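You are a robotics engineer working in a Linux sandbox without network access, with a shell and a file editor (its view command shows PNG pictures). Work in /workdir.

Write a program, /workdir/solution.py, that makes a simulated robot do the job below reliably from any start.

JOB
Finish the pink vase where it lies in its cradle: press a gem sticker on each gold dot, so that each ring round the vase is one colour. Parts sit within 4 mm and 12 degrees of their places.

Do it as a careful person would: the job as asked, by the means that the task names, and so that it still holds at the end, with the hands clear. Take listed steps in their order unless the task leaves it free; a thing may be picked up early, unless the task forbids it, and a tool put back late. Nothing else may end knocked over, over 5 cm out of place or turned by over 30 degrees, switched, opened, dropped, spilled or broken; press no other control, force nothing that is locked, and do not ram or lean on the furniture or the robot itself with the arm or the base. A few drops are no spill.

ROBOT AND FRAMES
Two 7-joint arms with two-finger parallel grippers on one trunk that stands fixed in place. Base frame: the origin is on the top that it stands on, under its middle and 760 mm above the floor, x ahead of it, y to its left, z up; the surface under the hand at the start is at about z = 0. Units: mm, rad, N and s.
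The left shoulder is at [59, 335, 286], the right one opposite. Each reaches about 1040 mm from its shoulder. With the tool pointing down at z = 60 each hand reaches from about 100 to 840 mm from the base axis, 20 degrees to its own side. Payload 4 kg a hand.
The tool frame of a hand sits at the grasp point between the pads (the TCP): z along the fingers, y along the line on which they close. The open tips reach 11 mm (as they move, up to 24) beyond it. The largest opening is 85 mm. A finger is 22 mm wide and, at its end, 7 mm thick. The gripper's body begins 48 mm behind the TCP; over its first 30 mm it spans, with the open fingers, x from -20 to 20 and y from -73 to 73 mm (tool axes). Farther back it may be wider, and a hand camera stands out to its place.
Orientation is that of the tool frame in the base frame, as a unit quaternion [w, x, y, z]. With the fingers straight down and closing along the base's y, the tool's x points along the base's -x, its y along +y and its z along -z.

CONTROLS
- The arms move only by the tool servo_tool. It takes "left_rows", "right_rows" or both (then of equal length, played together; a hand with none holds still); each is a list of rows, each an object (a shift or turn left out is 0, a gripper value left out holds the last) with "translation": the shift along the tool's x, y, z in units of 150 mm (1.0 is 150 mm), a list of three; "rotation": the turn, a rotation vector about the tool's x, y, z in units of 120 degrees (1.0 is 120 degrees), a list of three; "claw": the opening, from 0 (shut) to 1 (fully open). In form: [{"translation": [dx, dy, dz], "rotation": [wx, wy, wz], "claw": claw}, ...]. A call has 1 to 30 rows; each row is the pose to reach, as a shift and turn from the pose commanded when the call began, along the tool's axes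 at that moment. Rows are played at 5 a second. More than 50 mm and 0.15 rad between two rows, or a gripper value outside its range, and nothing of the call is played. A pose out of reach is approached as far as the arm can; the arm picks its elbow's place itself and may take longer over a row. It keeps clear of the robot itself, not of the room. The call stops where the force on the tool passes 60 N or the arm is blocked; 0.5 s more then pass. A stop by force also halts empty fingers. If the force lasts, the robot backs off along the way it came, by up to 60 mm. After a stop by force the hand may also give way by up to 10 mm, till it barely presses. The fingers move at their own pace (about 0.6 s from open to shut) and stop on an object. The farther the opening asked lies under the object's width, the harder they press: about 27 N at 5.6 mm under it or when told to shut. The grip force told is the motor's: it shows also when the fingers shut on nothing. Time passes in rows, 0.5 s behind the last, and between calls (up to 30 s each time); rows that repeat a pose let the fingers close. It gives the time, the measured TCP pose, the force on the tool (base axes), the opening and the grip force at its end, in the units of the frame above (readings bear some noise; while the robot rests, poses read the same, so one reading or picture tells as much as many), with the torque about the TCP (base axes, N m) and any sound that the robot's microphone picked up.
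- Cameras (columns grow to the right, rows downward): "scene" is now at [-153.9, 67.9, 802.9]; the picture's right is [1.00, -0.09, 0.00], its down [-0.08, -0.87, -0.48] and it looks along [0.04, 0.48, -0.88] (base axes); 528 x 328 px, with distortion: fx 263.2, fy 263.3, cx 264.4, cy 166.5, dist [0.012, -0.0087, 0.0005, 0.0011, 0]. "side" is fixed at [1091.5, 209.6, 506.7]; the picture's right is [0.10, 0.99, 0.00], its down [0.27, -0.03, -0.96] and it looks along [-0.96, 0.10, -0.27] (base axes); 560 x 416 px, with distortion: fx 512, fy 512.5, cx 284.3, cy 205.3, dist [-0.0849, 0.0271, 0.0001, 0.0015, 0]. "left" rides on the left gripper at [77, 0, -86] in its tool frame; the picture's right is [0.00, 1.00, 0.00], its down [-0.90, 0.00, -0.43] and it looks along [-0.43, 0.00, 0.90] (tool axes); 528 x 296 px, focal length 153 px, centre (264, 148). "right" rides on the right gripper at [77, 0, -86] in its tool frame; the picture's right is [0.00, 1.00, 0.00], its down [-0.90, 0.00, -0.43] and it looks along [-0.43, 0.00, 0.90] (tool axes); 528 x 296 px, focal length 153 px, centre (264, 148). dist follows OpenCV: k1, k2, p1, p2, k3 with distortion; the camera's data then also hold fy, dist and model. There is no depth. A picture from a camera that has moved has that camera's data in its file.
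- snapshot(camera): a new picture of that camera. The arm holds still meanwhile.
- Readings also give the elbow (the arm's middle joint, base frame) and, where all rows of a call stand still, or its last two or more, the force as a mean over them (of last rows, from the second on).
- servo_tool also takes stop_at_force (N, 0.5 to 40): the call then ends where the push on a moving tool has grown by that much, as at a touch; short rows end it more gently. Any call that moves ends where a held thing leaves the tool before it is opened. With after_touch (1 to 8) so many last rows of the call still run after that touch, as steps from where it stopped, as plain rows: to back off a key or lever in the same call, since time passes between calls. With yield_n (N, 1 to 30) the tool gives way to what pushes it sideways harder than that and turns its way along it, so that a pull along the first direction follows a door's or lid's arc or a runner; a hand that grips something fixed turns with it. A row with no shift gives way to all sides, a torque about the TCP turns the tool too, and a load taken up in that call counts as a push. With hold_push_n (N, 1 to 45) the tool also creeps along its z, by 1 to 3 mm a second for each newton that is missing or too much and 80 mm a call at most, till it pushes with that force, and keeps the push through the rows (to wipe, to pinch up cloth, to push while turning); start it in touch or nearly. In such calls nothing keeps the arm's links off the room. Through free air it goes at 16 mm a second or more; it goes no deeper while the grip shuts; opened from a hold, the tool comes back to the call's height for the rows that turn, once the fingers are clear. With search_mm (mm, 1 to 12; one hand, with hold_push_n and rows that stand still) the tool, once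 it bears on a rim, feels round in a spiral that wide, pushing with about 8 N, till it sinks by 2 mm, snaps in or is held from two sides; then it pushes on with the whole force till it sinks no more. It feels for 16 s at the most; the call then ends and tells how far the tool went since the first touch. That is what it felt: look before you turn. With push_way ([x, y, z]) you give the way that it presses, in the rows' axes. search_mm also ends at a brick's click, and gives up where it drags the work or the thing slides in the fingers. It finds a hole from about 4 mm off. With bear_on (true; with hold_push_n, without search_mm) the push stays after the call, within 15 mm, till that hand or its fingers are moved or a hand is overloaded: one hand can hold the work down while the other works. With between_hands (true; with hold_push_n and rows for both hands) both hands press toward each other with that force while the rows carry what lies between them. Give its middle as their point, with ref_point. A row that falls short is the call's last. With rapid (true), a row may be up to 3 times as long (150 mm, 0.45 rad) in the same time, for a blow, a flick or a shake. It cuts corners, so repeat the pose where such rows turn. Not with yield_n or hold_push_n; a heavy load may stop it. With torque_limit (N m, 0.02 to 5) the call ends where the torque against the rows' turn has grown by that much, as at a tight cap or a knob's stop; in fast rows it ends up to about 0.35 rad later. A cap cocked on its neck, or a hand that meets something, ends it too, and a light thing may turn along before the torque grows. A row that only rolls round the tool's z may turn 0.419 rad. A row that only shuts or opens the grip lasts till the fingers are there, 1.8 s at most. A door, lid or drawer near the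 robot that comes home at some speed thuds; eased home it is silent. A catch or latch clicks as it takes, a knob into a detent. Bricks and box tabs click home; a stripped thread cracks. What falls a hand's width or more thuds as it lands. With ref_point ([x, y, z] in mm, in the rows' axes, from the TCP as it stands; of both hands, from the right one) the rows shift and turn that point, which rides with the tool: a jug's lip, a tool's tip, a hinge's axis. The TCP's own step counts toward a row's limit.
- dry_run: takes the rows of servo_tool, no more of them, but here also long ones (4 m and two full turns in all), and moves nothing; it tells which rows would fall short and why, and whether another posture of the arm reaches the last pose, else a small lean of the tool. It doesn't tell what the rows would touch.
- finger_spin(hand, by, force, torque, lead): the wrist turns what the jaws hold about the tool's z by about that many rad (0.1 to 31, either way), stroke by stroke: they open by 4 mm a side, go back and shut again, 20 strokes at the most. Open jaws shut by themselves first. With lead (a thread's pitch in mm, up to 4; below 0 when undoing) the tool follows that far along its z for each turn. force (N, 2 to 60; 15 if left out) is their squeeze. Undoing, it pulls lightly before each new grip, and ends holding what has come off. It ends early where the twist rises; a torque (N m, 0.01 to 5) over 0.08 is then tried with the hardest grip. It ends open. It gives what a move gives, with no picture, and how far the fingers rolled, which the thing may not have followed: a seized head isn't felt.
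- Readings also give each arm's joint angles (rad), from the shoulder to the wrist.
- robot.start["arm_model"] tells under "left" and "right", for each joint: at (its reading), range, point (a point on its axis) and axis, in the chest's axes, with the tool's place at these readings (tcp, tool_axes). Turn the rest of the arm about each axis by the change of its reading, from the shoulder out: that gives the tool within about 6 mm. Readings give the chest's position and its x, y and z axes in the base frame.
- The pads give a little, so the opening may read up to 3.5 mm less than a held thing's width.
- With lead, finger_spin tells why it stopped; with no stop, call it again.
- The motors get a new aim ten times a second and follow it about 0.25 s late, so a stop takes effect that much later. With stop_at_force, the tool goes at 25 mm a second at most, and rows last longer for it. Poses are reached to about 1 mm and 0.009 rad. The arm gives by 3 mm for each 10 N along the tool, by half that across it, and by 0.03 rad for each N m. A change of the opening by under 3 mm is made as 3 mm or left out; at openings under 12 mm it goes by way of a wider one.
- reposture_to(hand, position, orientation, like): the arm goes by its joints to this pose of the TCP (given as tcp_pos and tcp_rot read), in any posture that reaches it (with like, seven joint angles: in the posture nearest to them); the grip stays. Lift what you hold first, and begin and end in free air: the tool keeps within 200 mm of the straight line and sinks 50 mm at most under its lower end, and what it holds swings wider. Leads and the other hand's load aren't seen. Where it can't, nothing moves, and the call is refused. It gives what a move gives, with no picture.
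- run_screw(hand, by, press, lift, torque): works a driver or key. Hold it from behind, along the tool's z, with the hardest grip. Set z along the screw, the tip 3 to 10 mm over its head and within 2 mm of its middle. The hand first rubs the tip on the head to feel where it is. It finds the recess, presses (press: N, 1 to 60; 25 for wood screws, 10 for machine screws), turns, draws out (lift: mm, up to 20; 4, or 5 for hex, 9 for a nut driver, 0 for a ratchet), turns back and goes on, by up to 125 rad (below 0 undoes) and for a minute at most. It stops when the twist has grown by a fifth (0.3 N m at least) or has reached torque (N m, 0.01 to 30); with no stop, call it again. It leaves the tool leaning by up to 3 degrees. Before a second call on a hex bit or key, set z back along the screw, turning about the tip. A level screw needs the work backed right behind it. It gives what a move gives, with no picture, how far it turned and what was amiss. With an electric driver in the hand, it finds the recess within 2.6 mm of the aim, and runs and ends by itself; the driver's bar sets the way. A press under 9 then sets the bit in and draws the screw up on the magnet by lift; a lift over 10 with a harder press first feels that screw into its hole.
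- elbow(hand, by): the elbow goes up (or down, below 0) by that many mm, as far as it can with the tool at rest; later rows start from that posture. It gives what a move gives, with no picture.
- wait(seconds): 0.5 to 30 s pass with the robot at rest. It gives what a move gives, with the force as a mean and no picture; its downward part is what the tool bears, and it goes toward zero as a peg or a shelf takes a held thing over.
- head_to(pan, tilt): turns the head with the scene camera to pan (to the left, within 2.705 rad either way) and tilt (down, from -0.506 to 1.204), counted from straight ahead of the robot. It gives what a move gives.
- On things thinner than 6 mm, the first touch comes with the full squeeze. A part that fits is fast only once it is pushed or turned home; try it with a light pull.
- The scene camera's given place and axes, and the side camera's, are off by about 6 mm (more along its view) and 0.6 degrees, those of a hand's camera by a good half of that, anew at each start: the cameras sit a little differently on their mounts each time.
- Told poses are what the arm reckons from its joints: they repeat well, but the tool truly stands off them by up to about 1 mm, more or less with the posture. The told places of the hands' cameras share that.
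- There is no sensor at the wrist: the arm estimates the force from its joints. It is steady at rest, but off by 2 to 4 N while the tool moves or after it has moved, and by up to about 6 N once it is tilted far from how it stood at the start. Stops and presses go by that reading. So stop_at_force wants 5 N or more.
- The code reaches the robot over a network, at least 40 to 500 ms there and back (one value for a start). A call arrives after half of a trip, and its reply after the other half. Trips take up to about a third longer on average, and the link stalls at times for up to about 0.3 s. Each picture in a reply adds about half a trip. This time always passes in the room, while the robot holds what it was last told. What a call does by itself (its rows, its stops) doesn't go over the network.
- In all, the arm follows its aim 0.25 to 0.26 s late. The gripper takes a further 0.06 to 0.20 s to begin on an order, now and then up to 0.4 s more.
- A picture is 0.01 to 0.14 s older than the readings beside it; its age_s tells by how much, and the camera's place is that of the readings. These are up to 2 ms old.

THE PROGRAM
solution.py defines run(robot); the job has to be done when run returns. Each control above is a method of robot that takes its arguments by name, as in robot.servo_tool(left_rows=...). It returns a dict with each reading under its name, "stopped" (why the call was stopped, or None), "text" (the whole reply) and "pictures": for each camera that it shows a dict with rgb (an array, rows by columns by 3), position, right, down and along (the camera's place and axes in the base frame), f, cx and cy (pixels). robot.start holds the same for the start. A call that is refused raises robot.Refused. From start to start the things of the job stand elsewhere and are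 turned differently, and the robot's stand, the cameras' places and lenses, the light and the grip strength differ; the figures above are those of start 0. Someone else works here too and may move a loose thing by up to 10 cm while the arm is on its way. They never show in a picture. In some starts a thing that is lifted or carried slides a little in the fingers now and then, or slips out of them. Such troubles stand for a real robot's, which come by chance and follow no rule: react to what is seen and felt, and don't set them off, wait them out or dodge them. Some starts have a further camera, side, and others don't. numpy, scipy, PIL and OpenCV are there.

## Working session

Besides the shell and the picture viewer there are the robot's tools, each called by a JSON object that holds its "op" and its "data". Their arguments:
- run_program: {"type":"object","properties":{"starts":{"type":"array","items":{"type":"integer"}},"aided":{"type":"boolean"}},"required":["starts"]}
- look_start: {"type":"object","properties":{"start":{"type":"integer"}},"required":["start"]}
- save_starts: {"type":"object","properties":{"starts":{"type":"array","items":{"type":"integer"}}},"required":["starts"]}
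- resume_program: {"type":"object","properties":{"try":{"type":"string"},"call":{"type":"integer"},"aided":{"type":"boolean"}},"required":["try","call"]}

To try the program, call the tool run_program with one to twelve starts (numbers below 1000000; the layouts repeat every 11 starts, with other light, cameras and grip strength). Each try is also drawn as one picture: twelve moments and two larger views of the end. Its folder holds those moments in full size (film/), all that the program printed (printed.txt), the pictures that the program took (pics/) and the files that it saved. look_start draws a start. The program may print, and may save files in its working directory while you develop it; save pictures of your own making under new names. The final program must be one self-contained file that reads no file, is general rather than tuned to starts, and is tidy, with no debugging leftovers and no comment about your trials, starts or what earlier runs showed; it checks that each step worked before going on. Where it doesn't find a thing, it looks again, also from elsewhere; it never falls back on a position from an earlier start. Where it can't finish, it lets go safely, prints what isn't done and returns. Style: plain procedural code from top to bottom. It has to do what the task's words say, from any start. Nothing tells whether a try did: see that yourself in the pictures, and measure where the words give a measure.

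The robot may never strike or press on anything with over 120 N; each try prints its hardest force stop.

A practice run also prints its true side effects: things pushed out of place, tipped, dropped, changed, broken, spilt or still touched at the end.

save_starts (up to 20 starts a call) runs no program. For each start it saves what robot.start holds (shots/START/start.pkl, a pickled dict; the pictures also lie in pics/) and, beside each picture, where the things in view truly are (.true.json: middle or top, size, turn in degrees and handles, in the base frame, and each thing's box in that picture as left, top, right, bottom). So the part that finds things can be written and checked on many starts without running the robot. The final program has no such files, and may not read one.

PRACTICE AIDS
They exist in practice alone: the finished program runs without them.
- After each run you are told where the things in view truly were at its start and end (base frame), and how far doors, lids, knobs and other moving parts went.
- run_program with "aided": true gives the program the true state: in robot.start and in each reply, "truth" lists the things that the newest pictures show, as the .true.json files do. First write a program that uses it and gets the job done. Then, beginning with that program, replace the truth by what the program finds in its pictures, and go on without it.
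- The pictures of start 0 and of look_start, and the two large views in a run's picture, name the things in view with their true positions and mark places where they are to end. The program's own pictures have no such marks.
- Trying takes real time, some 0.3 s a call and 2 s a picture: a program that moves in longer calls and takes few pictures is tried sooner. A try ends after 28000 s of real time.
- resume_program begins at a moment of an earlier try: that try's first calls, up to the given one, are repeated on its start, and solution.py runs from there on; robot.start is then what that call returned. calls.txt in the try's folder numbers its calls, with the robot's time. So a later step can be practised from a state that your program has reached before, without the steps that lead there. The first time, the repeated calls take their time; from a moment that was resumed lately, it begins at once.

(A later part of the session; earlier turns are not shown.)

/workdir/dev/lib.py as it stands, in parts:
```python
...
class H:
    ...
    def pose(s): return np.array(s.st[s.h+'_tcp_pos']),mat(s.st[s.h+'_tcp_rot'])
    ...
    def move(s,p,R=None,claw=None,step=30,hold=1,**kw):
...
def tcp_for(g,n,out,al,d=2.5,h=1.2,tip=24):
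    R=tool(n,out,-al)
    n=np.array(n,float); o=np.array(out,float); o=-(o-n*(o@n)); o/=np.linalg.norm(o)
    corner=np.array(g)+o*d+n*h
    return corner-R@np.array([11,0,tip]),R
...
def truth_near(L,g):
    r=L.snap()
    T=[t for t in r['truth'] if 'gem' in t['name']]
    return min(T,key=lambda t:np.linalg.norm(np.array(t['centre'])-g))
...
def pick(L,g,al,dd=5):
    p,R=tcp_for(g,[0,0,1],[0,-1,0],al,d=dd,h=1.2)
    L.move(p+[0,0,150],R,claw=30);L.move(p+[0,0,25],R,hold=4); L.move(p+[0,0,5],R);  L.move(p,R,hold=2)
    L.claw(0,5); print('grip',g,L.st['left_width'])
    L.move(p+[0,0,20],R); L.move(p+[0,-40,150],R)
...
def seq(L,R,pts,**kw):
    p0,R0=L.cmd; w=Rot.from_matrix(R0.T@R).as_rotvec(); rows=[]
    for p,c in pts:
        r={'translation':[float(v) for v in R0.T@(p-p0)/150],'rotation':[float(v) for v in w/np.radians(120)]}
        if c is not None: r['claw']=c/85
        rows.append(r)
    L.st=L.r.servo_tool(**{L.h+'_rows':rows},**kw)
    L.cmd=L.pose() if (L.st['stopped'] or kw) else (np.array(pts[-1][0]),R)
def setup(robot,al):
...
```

```bash
cd /workdir; cat > solution.py <<'E'
import sys; sys.path.insert(0,'/workdir/dev')
from lib import *
def run(robot):
    d=np.radians; al=d(20); up=np.array([0,0,1.])
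    L,V,G=setup(robot,al)
    def st(n): return '%.1fN w%.1f g%.1f'%(np.array(L.st['left_contact_force'])@n,L.st['left_width'],L.st['left_finger_force'])
    p,R=tcp_for(G[4],up,[0,-1,0],al,d=0,h=0)
    L.move(p+30*up,R)
    for w,k in [(0,9.5),(12,8),(15,7),(18,4.5)]:
        seq(L,R,[(p+14*up,w)]*6+[(p+12*up,w),(p+10*up,w)]+[(p+k*up,w)]*3); print('w',w,'h',L.pose()[0]-p,st(up))
    L.move(p+30*up,R)
    pick(L,G[0],al,dd=2.5)
    n=np.array([np.sin(d(22.5)),0,np.cos(d(22.5))]); g=V+[0,24,0]+42*n; sv=np.cross([0,1,0],n); yv=np.array([0,1.,0])
    p,R=tcp_for(g,n,[0,-1,0],al,d=2.5,h=1.2)
    L.move(p+30*n,R); L.move(p+2*n,R,hold=2)
    at=lambda k,c=None,m=1,dy=0:[(p+k*n+dy*yv,c)]*m
    def slid():
        t=truth_near(L,g); off=np.array(t['centre'])-(g+5.5*n); return [round(float(v),1) for v in (off@sv,off@n,off[1])]+[t['tilt']]
    res={}
    for rep in range(4):
      for w,k in [(15,8.3),(13,9)]:
        o=[]
        seq(L,R,at(1)+at(0)+at(-.7)+at(-1.5,None,3)); o.append(st(n))
        seq(L,R,at(-.5,20.3,4)+at(3,20.3,1,-1)+at(6,20.3,1,-2)+at(k,20.3,1,-2)+at(k,w,4,-2)); o.append(st(n))
        seq(L,R,at(k-1.5,w,1,-2)+at(k-3,w,5,-2)); o.append(st(n)); o.append(np.round(L.pose()[0]-p,1)@n)
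        seq(L,R,at(k-1,w,1,-2)+at(k+1,w,1,-2)+at(k+1,26,3,-2))
        s=slid(); ok=s[0]<2.2; print(w,o,s,'STUCK' if ok else 'slid'); res.setdefault(w,[]).append(int(ok))
        if s[0]>8: print(res); return
        seq(L,R,at(5,28,2,s[2])+at(-.3,28,2,s[2])+at(-.3,0,5,s[2])+at(2,0,2))
    print(res)
E
```

```text
(no output)
```

{"op": "run_program", "data": {"starts": [0,11,22], "aided": true}}

```text
start 0: the program ran to its end; ended at 51 s after 23 calls; force stops 0; side effects: none; picture: runs/015_start0/film.png
truly, at the start (base frame, mm): gem sticker middle [5.0, 717.0, 14.0], turned -98.0 degrees; gem sticker middle [54.0, 210.0, 14.0], turned -65.0 degrees; gem sticker middle [12.0, 766.0, 14.0], turned -98.0 degrees; gem sticker middle [75.0, 164.0, 14.0], turned -65.0 degrees; gem sticker middle [98.0, 704.0, 14.0], turned -98.0 degrees; gem sticker middle [97.0, 229.0, 14.0], turned -65.0 degrees; gem sticker middle [105.0, 754.0, 14.0], turned -98.0 degrees; gem sticker middle [11.0, 190.0, 14.0], turned -65.0 degrees; gem sticker middle [32.0, 144.0, 14.0], turned -65.0 degrees; gem sticker middle [58.0, 760.0, 14.0], turned -98.0 degrees; gem sticker middle [52.0, 710.0, 14.0], turned -98.0 degrees; table tripod middle [264.0, 84.0, 67.0], turned 8.0 degrees; tripod leg middle [336.0, 94.0, 26.0], turned to -0.0 degrees (shut 0.0, open 62.0); tripod leg middle [237.0, 18.0, 26.0], turned to -0.0 degrees (shut 0.0, open 62.0); medium vase middle [429.0, 388.0, 96.0], turned -90.0 degrees; tripod leg middle [221.0, 141.0, 26.0], turned to -0.0 degrees (shut 0.0, open 62.0)
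truly, at the end (base frame, mm): gem sticker middle [117.0, 525.0, 99.0], turned -96.0 degrees; gem sticker middle [54.0, 210.0, 14.0], turned -65.0 degrees; gem sticker middle [12.0, 766.0, 14.0], turned -98.0 degrees; gem sticker middle [75.0, 164.0, 14.0], turned -65.0 degrees; gem sticker middle [98.0, 704.0, 14.0], turned -98.0 degrees; gem sticker middle [97.0, 229.0, 14.0], turned -65.0 degrees; gem sticker middle [105.0, 754.0, 14.0], turned -98.0 degrees; gem sticker middle [11.0, 190.0, 14.0], turned -65.0 degrees; gem sticker middle [32.0, 144.0, 14.0], turned -65.0 degrees; gem sticker middle [58.0, 758.0, 14.0], turned -98.0 degrees; gem sticker middle [52.0, 710.0, 14.0], turned -98.0 degrees; pink vase middle [85.0, 505.0, 60.0], turned -90.0 degrees; marbled cradle middle [85.0, 505.0, 22.0], turned -90.0 degrees; sticker tile middle [55.0, 735.0, 5.0], turned -98.0 degrees; polishing cloth middle [278.0, 683.0, 1.0], its own corners [[171.0, 780.0, 1.0], [179.0, 582.0, 1.0], [378.0, 590.0, 1.0], [370.0, 787.0, 1.0]], 100% lying open; table tripod middle [264.0, 84.0, 67.0], turned 8.0 degrees
truly, parts that move: tripod leg turns from 0 (shut) to 62 (open) degrees: -0 at the start, -0 to -0 on the way, -0 at the end; tripod leg turns from 0 (shut) to 62 (open) degrees: -0 at the start, -0 to -0 on the way, -0 at the end; tripod leg turns from 0 (shut) to 62 (open) degrees: -0 at the start, -0 to -0 on the way, -0 at the end; tripod leg turns from 0 (shut) to 62 (open) degrees: -0 at the start, -0 to -0 on the way, -0 at the end
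ik [-1.12  0.04  0.01  1.75 -0.    1.36 -0.02] 0.0
ik [-1.59  0.51 -0.    1.94  0.    0.69  0.01] 0.0
[-90.0] [ 85. 505.  64.]
w 0 h [-0.2   0.13 10.89] 3.0N w0.0 g16.6
w 12 h [-0.1   0.13  9.29] 3.0N w12.0 g0.2
w 15 h [ 0.   -0.17  8.09] 2.3N w15.2 g0.4
w 18 h [-0.1   0.13  6.19] 3.7N w19.2 g1.5
grip [  5. 717.   9.] 19.5
15 ['5.1N w19.5 g27.5', '1.6N w16.0 g1.2', '7.9N w15.7 g1.4', np.float64(8.182666363541625)] [16.2, -2.9, -4.0, 45] slid
{15: [0]}

start 11: the program ran to its end; ended at 48 s after 23 calls; force stops 0; side effects: none; picture: runs/015_start11/film.png
truly, at the start (base frame, mm): gem sticker middle [5.0, 717.0, 14.0], turned -98.0 degrees; gem sticker middle [54.0, 210.0, 14.0], turned -65.0 degrees; gem sticker middle [12.0, 766.0, 14.0], turned -98.0 degrees; gem sticker middle [75.0, 164.0, 14.0], turned -65.0 degrees; gem sticker middle [98.0, 704.0, 14.0], turned -98.0 degrees; gem sticker middle [97.0, 229.0, 14.0], turned -65.0 degrees; gem sticker middle [105.0, 754.0, 14.0], turned -98.0 degrees; gem sticker middle [11.0, 190.0, 14.0], turned -65.0 degrees; gem sticker middle [32.0, 144.0, 14.0], turned -65.0 degrees; gem sticker middle [58.0, 760.0, 14.0], turned -98.0 degrees; gem sticker middle [52.0, 710.0, 14.0], turned -98.0 degrees; table tripod middle [264.0, 84.0, 67.0], turned 8.0 degrees; tripod leg middle [336.0, 94.0, 26.0], turned to -0.0 degrees (shut 0.0, open 62.0); medium vase middle [429.0, 388.0, 96.0], turned -90.0 degrees; tripod leg middle [237.0, 18.0, 26.0], turned to -0.0 degrees (shut 0.0, open 62.0); tall vase middle [394.0, 297.0, 113.0], turned -90.0 degrees
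truly, at the end (base frame, mm): gem sticker middle [117.0, 529.0, 100.0], turned -102.0 degrees; gem sticker middle [54.0, 210.0, 14.0], turned -65.0 degrees; gem sticker middle [12.0, 766.0, 14.0], turned -98.0 degrees; gem sticker middle [75.0, 164.0, 14.0], turned -65.0 degrees; gem sticker middle [99.0, 704.0, 14.0], turned -98.0 degrees; gem sticker middle [97.0, 229.0, 14.0], turned -65.0 degrees; gem sticker middle [105.0, 754.0, 14.0], turned -98.0 degrees; gem sticker middle [11.0, 190.0, 14.0], turned -65.0 degrees; gem sticker middle [32.0, 144.0, 14.0], turned -65.0 degrees; gem sticker middle [59.0, 760.0, 14.0], turned -98.0 degrees; gem sticker middle [52.0, 710.0, 14.0], turned -98.0 degrees; pink vase middle [85.0, 505.0, 60.0], turned -90.0 degrees; marbled cradle middle [85.0, 505.0, 22.0], turned -90.0 degrees; sticker tile middle [55.0, 735.0, 5.0], turned -98.0 degrees; polishing cloth middle [278.0, 683.0, 1.0], its own corners [[171.0, 780.0, 1.0], [179.0, 582.0, 1.0], [378.0, 590.0, 1.0], [370.0, 787.0, 1.0]], 100% lying open; table tripod middle [264.0, 84.0, 67.0], turned 8.0 degrees
truly, parts that move: tripod leg turns from 0 (shut) to 62 (open) degrees: -0 at the start, -0 to -0 on the way, -0 at the end; tripod leg turns from 0 (shut) to 62 (open) degrees: -0 at the start, -0 to -0 on the way, -0 at the end; tripod leg turns from 0 (shut) to 62 (open) degrees: -0 at the start, -0 to -0 on the way, -0 at the end
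ik [-1.12  0.03  0.01  1.75 -0.    1.36 -0.02] 0.0
ik [-1.59  0.51 -0.    1.94  0.    0.69  0.01] 0.0
[-90.0] [ 85. 505.  64.]
w 0 h [-0.1  -0.07  9.89] 3.9N w0.0 g26.1
w 12 h [ 0.1  -0.07  8.49] 3.9N w11.9 g0.1
w 15 h [ 0.1  -0.37  7.29] 2.9N w14.8 g0.0
w 18 h [0.   0.13 5.69] 4.3N w18.0 g0.2
grip [  5. 717.   9.] 19.4
15 ['5.8N w19.4 g35.8', '2.5N w15.1 g0.2', '9.0N w15.1 g0.9', np.float64(7.975473380580968)] [15.8, -2.0, 0.0, 45] slid
{15: [0]}

start 22: the program ran to its end; ended at 136 s after 59 calls; force stops 0; side effects: none; picture: runs/015_start22/film.png
truly, at the start (base frame, mm): gem sticker middle [5.0, 717.0, 14.0], turned -98.0 degrees; gem sticker middle [54.0, 210.0, 14.0], turned -65.0 degrees; gem sticker middle [12.0, 766.0, 14.0], turned -98.0 degrees; gem sticker middle [75.0, 164.0, 14.0], turned -65.0 degrees; gem sticker middle [98.0, 704.0, 14.0], turned -98.0 degrees; gem sticker middle [97.0, 229.0, 14.0], turned -65.0 degrees; gem sticker middle [105.0, 754.0, 14.0], turned -98.0 degrees; gem sticker middle [11.0, 190.0, 14.0], turned -65.0 degrees; gem sticker middle [32.0, 144.0, 14.0], turned -65.0 degrees; gem sticker middle [58.0, 760.0, 14.0], turned -98.0 degrees; gem sticker middle [52.0, 710.0, 14.0], turned -98.0 degrees; medium vase middle [429.0, 388.0, 96.0], turned -90.0 degrees; table tripod middle [264.0, 84.0, 67.0], turned 8.0 degrees; tall vase middle [394.0, 297.0, 113.0], turned -90.0 degrees; tripod leg middle [336.0, 94.0, 26.0], turned to -0.0 degrees (shut 0.0, open 62.0); tripod leg middle [237.0, 18.0, 26.0], turned to -0.0 degrees (shut 0.0, open 62.0)
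truly, at the end (base frame, mm): gem sticker middle [117.0, 529.0, 100.0], turned -103.0 degrees; gem sticker middle [54.0, 210.0, 14.0], turned -65.0 degrees; gem sticker middle [12.0, 766.0, 14.0], turned -98.0 degrees; gem sticker middle [75.0, 164.0, 14.0], turned -65.0 degrees; gem sticker middle [98.0, 704.0, 14.0], turned -98.0 degrees; gem sticker middle [97.0, 229.0, 14.0], turned -65.0 degrees; gem sticker middle [105.0, 754.0, 14.0], turned -98.0 degrees; gem sticker middle [11.0, 190.0, 14.0], turned -65.0 degrees; gem sticker middle [32.0, 144.0, 14.0], turned -65.0 degrees; gem sticker middle [58.0, 760.0, 14.0], turned -98.0 degrees; gem sticker middle [52.0, 710.0, 14.0], turned -98.0 degrees; pink vase middle [85.0, 505.0, 60.0], turned -90.0 degrees; marbled cradle middle [85.0, 505.0, 22.0], turned -90.0 degrees; sticker tile middle [55.0, 735.0, 5.0], turned -98.0 degrees; polishing cloth middle [278.0, 683.0, 1.0], its own corners [[171.0, 780.0, 1.0], [179.0, 582.0, 1.0], [378.0, 590.0, 1.0], [370.0, 787.0, 1.0]], 100% lying open; table tripod middle [264.0, 84.0, 67.0], turned 8.0 degrees
truly, parts that move: tripod leg turns from 0 (shut) to 62 (open) degrees: -0 at the start, -0 to -0 on the way, -0 at the end; tripod leg turns from 0 (shut) to 62 (open) degrees: -0 at the start, -0 to -0 on the way, -0 at the end; tripod leg turns from 0 (shut) to 62 (open) degrees: -0 at the start, -0 to -0 on the way, -0 at the end
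ik [-1.12  0.04  0.01  1.75 -0.    1.36 -0.02] 0.0
ik [-1.59  0.51 -0.    1.94  0.    0.69  0.01] 0.0
[-90.0] [ 85. 505.  64.]
w 0 h [ 0.2  -0.27 10.49] 2.1N w0.0 g19.1
w 12 h [ 0.3  -0.07  8.89] 2.8N w12.5 g0.4
w 15 h [ 0.3  -0.27  7.69] 2.9N w15.2 g0.2
w 18 h [0.   0.03 5.69] 6.0N w19.2 g1.4
grip [  5. 717.   9.] 19.5
15 ['3.4N w19.5 g28.6', '-2.1N w15.2 g0.0', '2.6N w15.7 g0.7', np.float64(6.18455357299055)] [-0.2, 0.0, 0.0, 22] STUCK
13 ['4.3N w19.5 g28.3', '1.9N w13.1 g0.2', '5.7N w13.6 g1.1', np.float64(6.8536863222068485)] [-0.2, 0.0, 0.0, 23] STUCK
15 ['5.8N w19.5 g29.0', '0.3N w15.2 g0.0', '2.4N w15.7 g0.0', np.float64(6.407597822729317)] [-0.2, 0.0, 0.0, 23] STUCK
13 ['4.9N w19.5 g28.5', '-0.7N w13.1 g0.0', '3.3N w13.6 g0.9', np.float64(6.946074275457978)] [-0.2, 0.0, 0.0, 22] STUCK
15 ['4.9N w19.5 g28.5', '0.1N w15.2 g0.1', '2.8N w15.2 g0.3', np.float64(6.407597822729317)] [-0.2, 0.0, 0.0, 23] STUCK
13 ['3.9N w19.5 g28.8', '1.5N w13.1 g0.1', '3.7N w13.1 g0.2', np.float64(7.277357745225983)] [-0.2, 0.0, 0.0, 22] STUCK
15 ['2.7N w19.5 g28.8', '1.0N w15.7 g0.1', '5.6N w15.7 g0.9', np.float64(7.867234160551729)] [15.8, -2.0, 0.0, 45] slid
{15: [1, 1, 1, 0], 13: [1, 1, 1]}
```

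```bash
cd /workdir; ls; ls dev runs; cat dev/lib.py; cat dev/kin.py; cat dev/cam.py; cat solution.py
```

```text
dev
pics
runs
shots
solution.py
start0
dev:
__pycache__
cam.py
crop.py
kin.py
lib.py
m_scene.png
m_side.png
mont.py
pm.py
t.py
z.png
z.py

runs:
002_start1
003_start0
004_start0
005_start0
006_start0
007_start0
008_start0
009_start0
010_start0
011_start0
012_start0
013_start0
013_start11
014_start0
014_start11
014_start22
015_start0
015_start11
015_start22
import numpy as np, pickle, sys
from scipy.spatial.transform import Rotation as Rot
sys.path.insert(0,'/workdir/dev')
from kin import Arm, tool
np.set_printoptions(precision=2,suppress=True,linewidth=200)
def quat(R):
    q=Rot.from_matrix(R).as_quat(); return [float(q[3]),float(q[0]),float(q[1]),float(q[2])]
def mat(q): return Rot.from_quat([q[1],q[2],q[3],q[0]]).as_matrix()
class H:
    def __init__(s,robot,h):
        s.r=robot; s.h=h; s.st=robot.start
        d=robot.start if 'arm_model' in robot.start else pickle.load(open('/workdir/shots/0/start.pkl','rb'))
        s.arm=Arm(d,h); s.log=[]; s.cmd=s.pose(); s.quiet=False
    def pose(s): return np.array(s.st[s.h+'_tcp_pos']),mat(s.st[s.h+'_tcp_rot'])
    def q(s): return np.array(s.st[s.h+'_joint angles'])
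    def show(s,tag):
        st=s.st;h=s.h
        if s.quiet and not st['stopped']: return
        print(tag,'t',st['clock'],'p',st[h+'_tcp_pos'],'q',s.q(),'F',st[h+'_contact_force'],'T',st[h+'_ft_torque'],'w',st[h+'_width'],st[h+'_finger_force'],'stop',st['stopped'],list(st.get('pictures',{})))
    def jump(s,p,R,like):
        try:
            s.st=s.r.reposture_to(hand=s.h,position=[float(v) for v in p],orientation=quat(R),like=[float(v) for v in like])
            s.cmd=(np.array(p,float),R); s.show('jump'); return True
        except s.r.Refused as e:
            print('REFUSED',e); return False
    def goto(s,p,R,q0):
        q,e=s.arm.ik(np.array(p,float),R,np.array(q0,float)); print('ik',q,round(e,2))
        return s.jump(p,R,q)
    def move(s,p,R=None,claw=None,step=30,hold=1,**kw):
        p0,R0=s.cmd
        if R is None: R=R0
        t=R0.T@(np.array(p)-p0); w=Rot.from_matrix(R0.T@R).as_rotvec()
        n=int(max(1,np.ceil(np.linalg.norm(t)/step),np.ceil(np.linalg.norm(w)/0.12)))
        rows=[]
        for k in list(range(1,n+1))+[n]*hold:
            r={'translation':[float(v) for v in t*k/n/150],'rotation':[float(v) for v in w*k/n/np.radians(120)]}
            if claw is not None: r['claw']=claw/85
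            rows.append(r)
        s.st=s.r.servo_tool(**{s.h+'_rows':rows},**kw); s.cmd=s.pose() if s.st['stopped'] else (np.array(p,float),R); s.show('move'); return s.st
    def claw(s,w,n=3):
        s.st=s.r.servo_tool(**{s.h+'_rows':[{'claw':w/85}]*n}); s.show('claw')
    def snap(s,cam=None,tag=''):
        r=s.r.snapshot(camera=cam or s.h); s.log.append((tag,r)); return r
    def save(s,name): pickle.dump(s.log,open(name,'wb'))

def tcp_for(g,n,out,al,d=2.5,h=1.2,tip=24):
    R=tool(n,out,-al)
    n=np.array(n,float); o=np.array(out,float); o=-(o-n*(o@n)); o/=np.linalg.norm(o)
    corner=np.array(g)+o*d+n*h
    return corner-R@np.array([11,0,tip]),R
def gems(L):
    r=L.snap()
    for t in r['truth']:
        if ('gem' in t['name'] and (t['centre'][2]>15 or t['tilt'])): print('   ',t['name'],t['centre'],t['tilt'],t['yaw'])
STD=None
def ramp(L,p,R,n,ks,tag,lim=99):
    o=[]
    for k in ks:
        L.move(p+k*n,R,hold=2); f=np.array(L.st['left_contact_force'])@n
        o.append('%.1f:%.1f/%.1fN'%(k,(L.pose()[0]-p)@n,f))
        extra=[x for x in L.st['text'].split('\n') if not x.startswith(('left','right','clock','chest','head'))]
        if extra: o.append(str(extra))
        if f>lim: break
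    print(tag,' '.join(o)); return k
def near(L,g,tag):
    r=L.snap()
    T=[t for t in r['truth'] if 'gem' in t['name']]
    t=min(T,key=lambda t:np.linalg.norm(np.array(t['centre'])-g))
    print('   ',tag,t['centre'],t['tilt'],t['yaw'],L.st[L.h+'_contact_force'],L.st[L.h+'_width'])
def truth_near(L,g):
    r=L.snap()
    T=[t for t in r['truth'] if 'gem' in t['name']]
    return min(T,key=lambda t:np.linalg.norm(np.array(t['centre'])-g))
def attempt(L,y,ph,F,yaw,al,dd=5,hold=2,dx=0):
    d=np.radians
    n=np.array([np.sin(d(ph)),0,np.cos(d(ph))]); g=np.array([85,y,64])+42*n+dx*np.cross([0,1,0],n)
    out=Rot.from_rotvec(n*d(yaw)).apply([0,-1,0])
    p,R=tcp_for(g,n,out,al,d=dd,h=1.2)
    if np.linalg.norm(L.cmd[0]-p)>8:
        L.move(L.cmd[0]+[0,0,25],L.cmd[1]); L.move(p+30*n,R)
    L.move(p+3*n,R,hold=2)
    L.move(p+(-0.3-F*0.33)*n,R,step=1.5,hold=int(hold*5)); f=np.array(L.st['left_contact_force'])@n
    L.move(p-1.0*n,R,hold=2)
    L.claw(27,4); t=truth_near(L,g)
    off=np.array(t['centre'])-(g+5.5*n); ok=np.linalg.norm(off)<2.3
    print('  y',y,'ph',ph,'F',F,round(f,1),'yaw',yaw,'->',t['centre'],t['yaw'],'STUCK' if ok else 'slid')
    if ok: L.move(p+25*n,R); L.move(p+[0,30,70],R)
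    else: L.move(p-0.3*n,R); L.claw(0,5); L.move(p+3*n,R)
    return ok
def pick(L,g,al,dd=5):
    p,R=tcp_for(g,[0,0,1],[0,-1,0],al,d=dd,h=1.2)
    L.move(p+[0,0,150],R,claw=30);L.move(p+[0,0,25],R,hold=4); L.move(p+[0,0,5],R);  L.move(p,R,hold=2)
    L.claw(0,5); print('grip',g,L.st['left_width'])
    L.move(p+[0,0,20],R); L.move(p+[0,-40,150],R)
def attempt2(L,y,ph,F,hold,ease,al,dd=5,w=27,dx=0,keep=False):
    d=np.radians
    n=np.array([np.sin(d(ph)),0,np.cos(d(ph))]); g=np.array([85,y,64])+42*n+dx*np.cross([0,1,0],n)
    p,R=tcp_for(g,n,[0,-1,0],al,d=dd,h=1.2)
    if np.linalg.norm(L.cmd[0]-p)>8:
        L.move(L.cmd[0]+[0,0,25],L.cmd[1]); L.move(p+30*n,R); L.move(p+3*n,R,hold=2)
    L.move(p+(-0.3-F*0.33)*n,R,step=1.5,hold=int(hold*5)); f=np.array(L.st['left_contact_force'])
    e0=L.pose()[0]-p; rr=np.degrees(Rot.from_matrix(R.T@L.pose()[1]).as_rotvec())
    if ease: L.move(p-1.0*n,R,hold=2)
    f2=np.array(L.st['left_contact_force'])
    L.claw(w,4); t=truth_near(L,g)
    off=np.array(t['centre'])-(g+5.5*n); ok=np.linalg.norm(off)<2.3
    s=np.cross([0,1,0],n)
    print('  y',y,'ph',ph,'F',F,'hold',hold,'ease',ease,'f n,s,y',np.round([f@n,f@s,f[1]],1),'e',np.round([e0@n,e0@s,e0[1]],1),'rot',np.round(rr,1),'->',t['centre'],t['yaw'],'STUCK' if ok else 'slid')
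    if keep and ok: return ok
    L.move(p-0.3*n,R); L.claw(0,5); L.move(p+3*n,R)
    return ok
def seq(L,R,pts,**kw):
    p0,R0=L.cmd; w=Rot.from_matrix(R0.T@R).as_rotvec(); rows=[]
    for p,c in pts:
        r={'translation':[float(v) for v in R0.T@(p-p0)/150],'rotation':[float(v) for v in w/np.radians(120)]}
        if c is not None: r['claw']=c/85
        rows.append(r)
    L.st=L.r.servo_tool(**{L.h+'_rows':rows},**kw)
    L.cmd=L.pose() if (L.st['stopped'] or kw) else (np.array(pts[-1][0]),R)
def setup(robot,al):
    L=H(robot,'left'); L.quiet=True
    L.goto([200,620,330],tool([0,0,1],[-.45,-1,0],0),[-1.1,.2,0,1.6,0,1.3,0])
    T=L.snap()['truth']
    V=np.array([t for t in T if t['name']=='pink vase'][0]['centre'])+[0,0,4]
    G=[np.array(t['centre'])-[0,0,5] for t in T if t['name']=='gem sticker' and t['centre'][1]>600]
    L.goto([55,735,100],tool([0,0,1],[0,-1,0],0),[-1.57,.5,0,1.6,0,1.3,0])
    print([t['yaw'] for t in T if t['name']=='pink vase'],V)
    return L,V,G
import pickle, numpy as np
from scipy.spatial.transform import Rotation as Rot
from scipy.optimize import least_squares
def load(s): return pickle.load(open(f'/workdir/shots/{s}/start.pkl','rb'))
class Arm:
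    def __init__(s,d,h):
        m=d['arm_model'][h]
        s.at=np.array(m['at']); s.rng=np.array(m['range']); C=np.array(d['chest position'])
        s.pt=np.array(m['point'])+C; s.ax=np.array(m['axis']); s.ax/=np.linalg.norm(s.ax,axis=1)[:,None]
        s.tcp=np.array(m['tcp'])+C; s.R=np.array(m['tool_axes']).T
    def fk(s,q,full=False):
        R=np.eye(3); t=np.zeros(3); P=[];A=[]
        for i in range(7):
            P.append(R@s.pt[i]+t); A.append(R@s.ax[i])
            Ri=Rot.from_rotvec(s.ax[i]*(q[i]-s.at[i])).as_matrix()
            t=t+R@(s.pt[i]-Ri@s.pt[i]); R=R@Ri
        if full: return R@s.tcp+t,R@s.R,np.array(P),np.array(A)
        return R@s.tcp+t,R@s.R
    def ik(s,p,R,q0,w=0.01,m=0.03):
        def f(q):
            pp,RR=s.fk(q)
            return np.r_[pp-p,300*Rot.from_matrix(RR@R.T).as_rotvec(),w*(q-q0)]
        r=least_squares(f,np.clip(q0,s.rng[:,0]+m+1e-3,s.rng[:,1]-m-1e-3),bounds=(s.rng[:,0]+m,s.rng[:,1]-m))
        return r.x,np.linalg.norm(r.fun[:6])
def tool(n,out,al):
    n=np.array(n,float); n/=np.linalg.norm(n); o=np.array(out,float); o-=n*(o@n); o/=np.linalg.norm(o)
    z=-(n*np.cos(al)+o*np.sin(al)); x=-o*np.cos(al)+n*np.sin(al)
    return np.c_[x,np.cross(z,x),z]
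if __name__=='__main__':
    np.set_printoptions(precision=2,suppress=True)
    d=load(0); a=Arm(d,'left')
    print(a.fk(np.zeros(7),True))
    b=Arm(d,'right'); print(b.fk(np.zeros(7),True))
    for y in [430,455,480,505,580]:
      for al in [0,10,15,20,25,30,35,40]:
        o=[]
        for ph in [-.4,.4]:
            R=tool([np.sin(ph),0,np.cos(ph)],[0,1,0],np.radians(al))
            q,e=a.ik(np.array([60+45*np.sin(ph),y,115]),R,np.array([-1.57,.2,0,2.2,0,1.2,-1.57]))
            o+= [q,round(e,1)]
        print(y,al,*o)
import numpy as np, cv2
def K(p): return np.array([[p['f'],0,p['cx']],[0,p.get('fy',p['f']),p['cy']],[0,0,1.]])
def rays(p,uv):
    uv=np.array(uv,float).reshape(-1,1,2)
    n=cv2.undistortPoints(uv,K(p),np.array(p.get('dist',np.zeros(5)),float)).reshape(-1,2)
    d=n[:,:1]*np.array(p['right'])+n[:,1:]*np.array(p['down'])+np.array(p['along'])
    return d/np.linalg.norm(d,axis=1)[:,None]
def tri(obs):
    A=np.zeros((3,3));b=np.zeros(3)
    for p,uv in obs:
        d=rays(p,uv)[0]; M=np.eye(3)-np.outer(d,d); A+=M; b+=M@np.array(p['position'])
    return np.linalg.solve(A,b)
def proj(p,X):
    X=np.array(X,float).reshape(-1,3)-p['position']
    c=X@np.c_[p['right'],p['down'],p['along']]
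    return cv2.projectPoints(c,np.zeros(3),np.zeros(3),K(p),np.array(p.get('dist',np.zeros(5)),float))[0].reshape(-1,2)
import sys; sys.path.insert(0,'/workdir/dev')
from lib import *
def run(robot):
    d=np.radians; al=d(20); up=np.array([0,0,1.])
    L,V,G=setup(robot,al)
    def st(n): return '%.1fN w%.1f g%.1f'%(np.array(L.st['left_contact_force'])@n,L.st['left_width'],L.st['left_finger_force'])
    p,R=tcp_for(G[4],up,[0,-1,0],al,d=0,h=0)
    L.move(p+30*up,R)
    for w,k in [(0,9.5),(12,8),(15,7),(18,4.5)]:
        seq(L,R,[(p+14*up,w)]*6+[(p+12*up,w),(p+10*up,w)]+[(p+k*up,w)]*3); print('w',w,'h',L.pose()[0]-p,st(up))
    L.move(p+30*up,R)
    pick(L,G[0],al,dd=2.5)
    n=np.array([np.sin(d(22.5)),0,np.cos(d(22.5))]); g=V+[0,24,0]+42*n; sv=np.cross([0,1,0],n); yv=np.array([0,1.,0])
    p,R=tcp_for(g,n,[0,-1,0],al,d=2.5,h=1.2)
    L.move(p+30*n,R); L.move(p+2*n,R,hold=2)
    at=lambda k,c=None,m=1,dy=0:[(p+k*n+dy*yv,c)]*m
    def slid():
        t=truth_near(L,g); off=np.array(t['centre'])-(g+5.5*n); return [round(float(v),1) for v in (off@sv,off@n,off[1])]+[t['tilt']]
    res={}
    for rep in range(4):
      for w,k in [(15,8.3),(13,9)]:
        o=[]
        seq(L,R,at(1)+at(0)+at(-.7)+at(-1.5,None,3)); o.append(st(n))
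        seq(L,R,at(-.5,20.3,4)+at(3,20.3,1,-1)+at(6,20.3,1,-2)+at(k,20.3,1,-2)+at(k,w,4,-2)); o.append(st(n))
        seq(L,R,at(k-1.5,w,1,-2)+at(k-3,w,5,-2)); o.append(st(n)); o.append(np.round(L.pose()[0]-p,1)@n)
        seq(L,R,at(k-1,w,1,-2)+at(k+1,w,1,-2)+at(k+1,26,3,-2))
        s=slid(); ok=s[0]<2.2; print(w,o,s,'STUCK' if ok else 'slid'); res.setdefault(w,[]).append(int(ok))
        if s[0]>8: print(res); return
        seq(L,R,at(5,28,2,s[2])+at(-.3,28,2,s[2])+at(-.3,0,5,s[2])+at(2,0,2))
    print(res)
```

```bash
cd /workdir; cat > solution.py <<'EOF'
import sys; sys.path.insert(0,'/workdir/dev')
from lib import *
def run(robot):
    d=np.radians; al=d(20); up=np.array([0,0,1.])
    L,V,G=setup(robot,al)
    pick(L,G[0],al,dd=2.5)
    print('truth in servo reply', 'truth' in L.st, [t['centre'] for t in L.st.get('truth',[]) if 'gem' in t['name'] and t['centre'][2]>30], L.st['left_finger_force'])
    n=np.array([np.sin(d(22.5)),0,np.cos(d(22.5))]); g=V+[0,24,0]+42*n; sv=np.cross([0,1,0],n); yv=np.array([0,1.,0])
    p,R=tcp_for(g,n,[0,-1,0],al,d=2.5,h=0)
    def st(): return '[h%.1f s%.1f %.1fN/%.1f w%.1f g%.1f]'%((L.pose()[0]-p)@n,(L.pose()[0]-p)@sv,np.array(L.st['left_contact_force'])@n,np.array(L.st['left_contact_force'])@sv,L.st['left_width'],L.st['left_finger_force'])
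    L.move(p+30*n,R); L.move(p+4*n,R,hold=2)
    at=lambda k,c=None,m=1,dy=0:[(p+k*n+dy*yv,c)]*m
    def slid():
        t=truth_near(L,g); off=np.array(t['centre'])-(g+5.5*n); return [round(float(v),1) for v in (off@sv,off@n,off[1])]+[t['tilt']]
    res={}
    for rep in range(4):
      for w,k in [(17,7),(16,7.5)]:
        o=[]
        seq(L,R,at(2)+at(1)+at(.3)+at(-.3,None,3)); o+=[st()]
        seq(L,R,at(-.3,20.6,3)+at(-1.5)+at(-2.5,None,3)); o+=[st(),slid()]
        h0=(L.pose()[0]-p)@n+0.8
        seq(L,R,at(h0+1)+at(h0+4)+at(h0+k,None,3)); o+=[st(),slid()]
        seq(L,R,at(h0+k,w,4)); o+=[st(),slid()]
        seq(L,R,at(h0+k-1)+at(h0+k-2)+at(h0+k-2.5,None,4)); o+=[st(),slid()]
        seq(L,R,at(h0+k-2)+at(h0+k-1)+at(h0+k,None,2)+at(h0+k,22,3)); s=slid(); o+=[st(),s]
        ok=s[0]-o[-3][0]<0.6; print(w,'STUCK' if ok else 'slid',*o); res.setdefault(w,[]).append(int(ok))
        if s[0]>8: print(res); return
        seq(L,R,at(h0+k-1,26,1,s[2])+at(h0+3,26,1,s[2])+at(h0+1.2,26,2,s[2])+at(h0+1.2,0,5,s[2])+at(h0+3,0,2))
    print(res)
EOF
```

```text
(no output)
```

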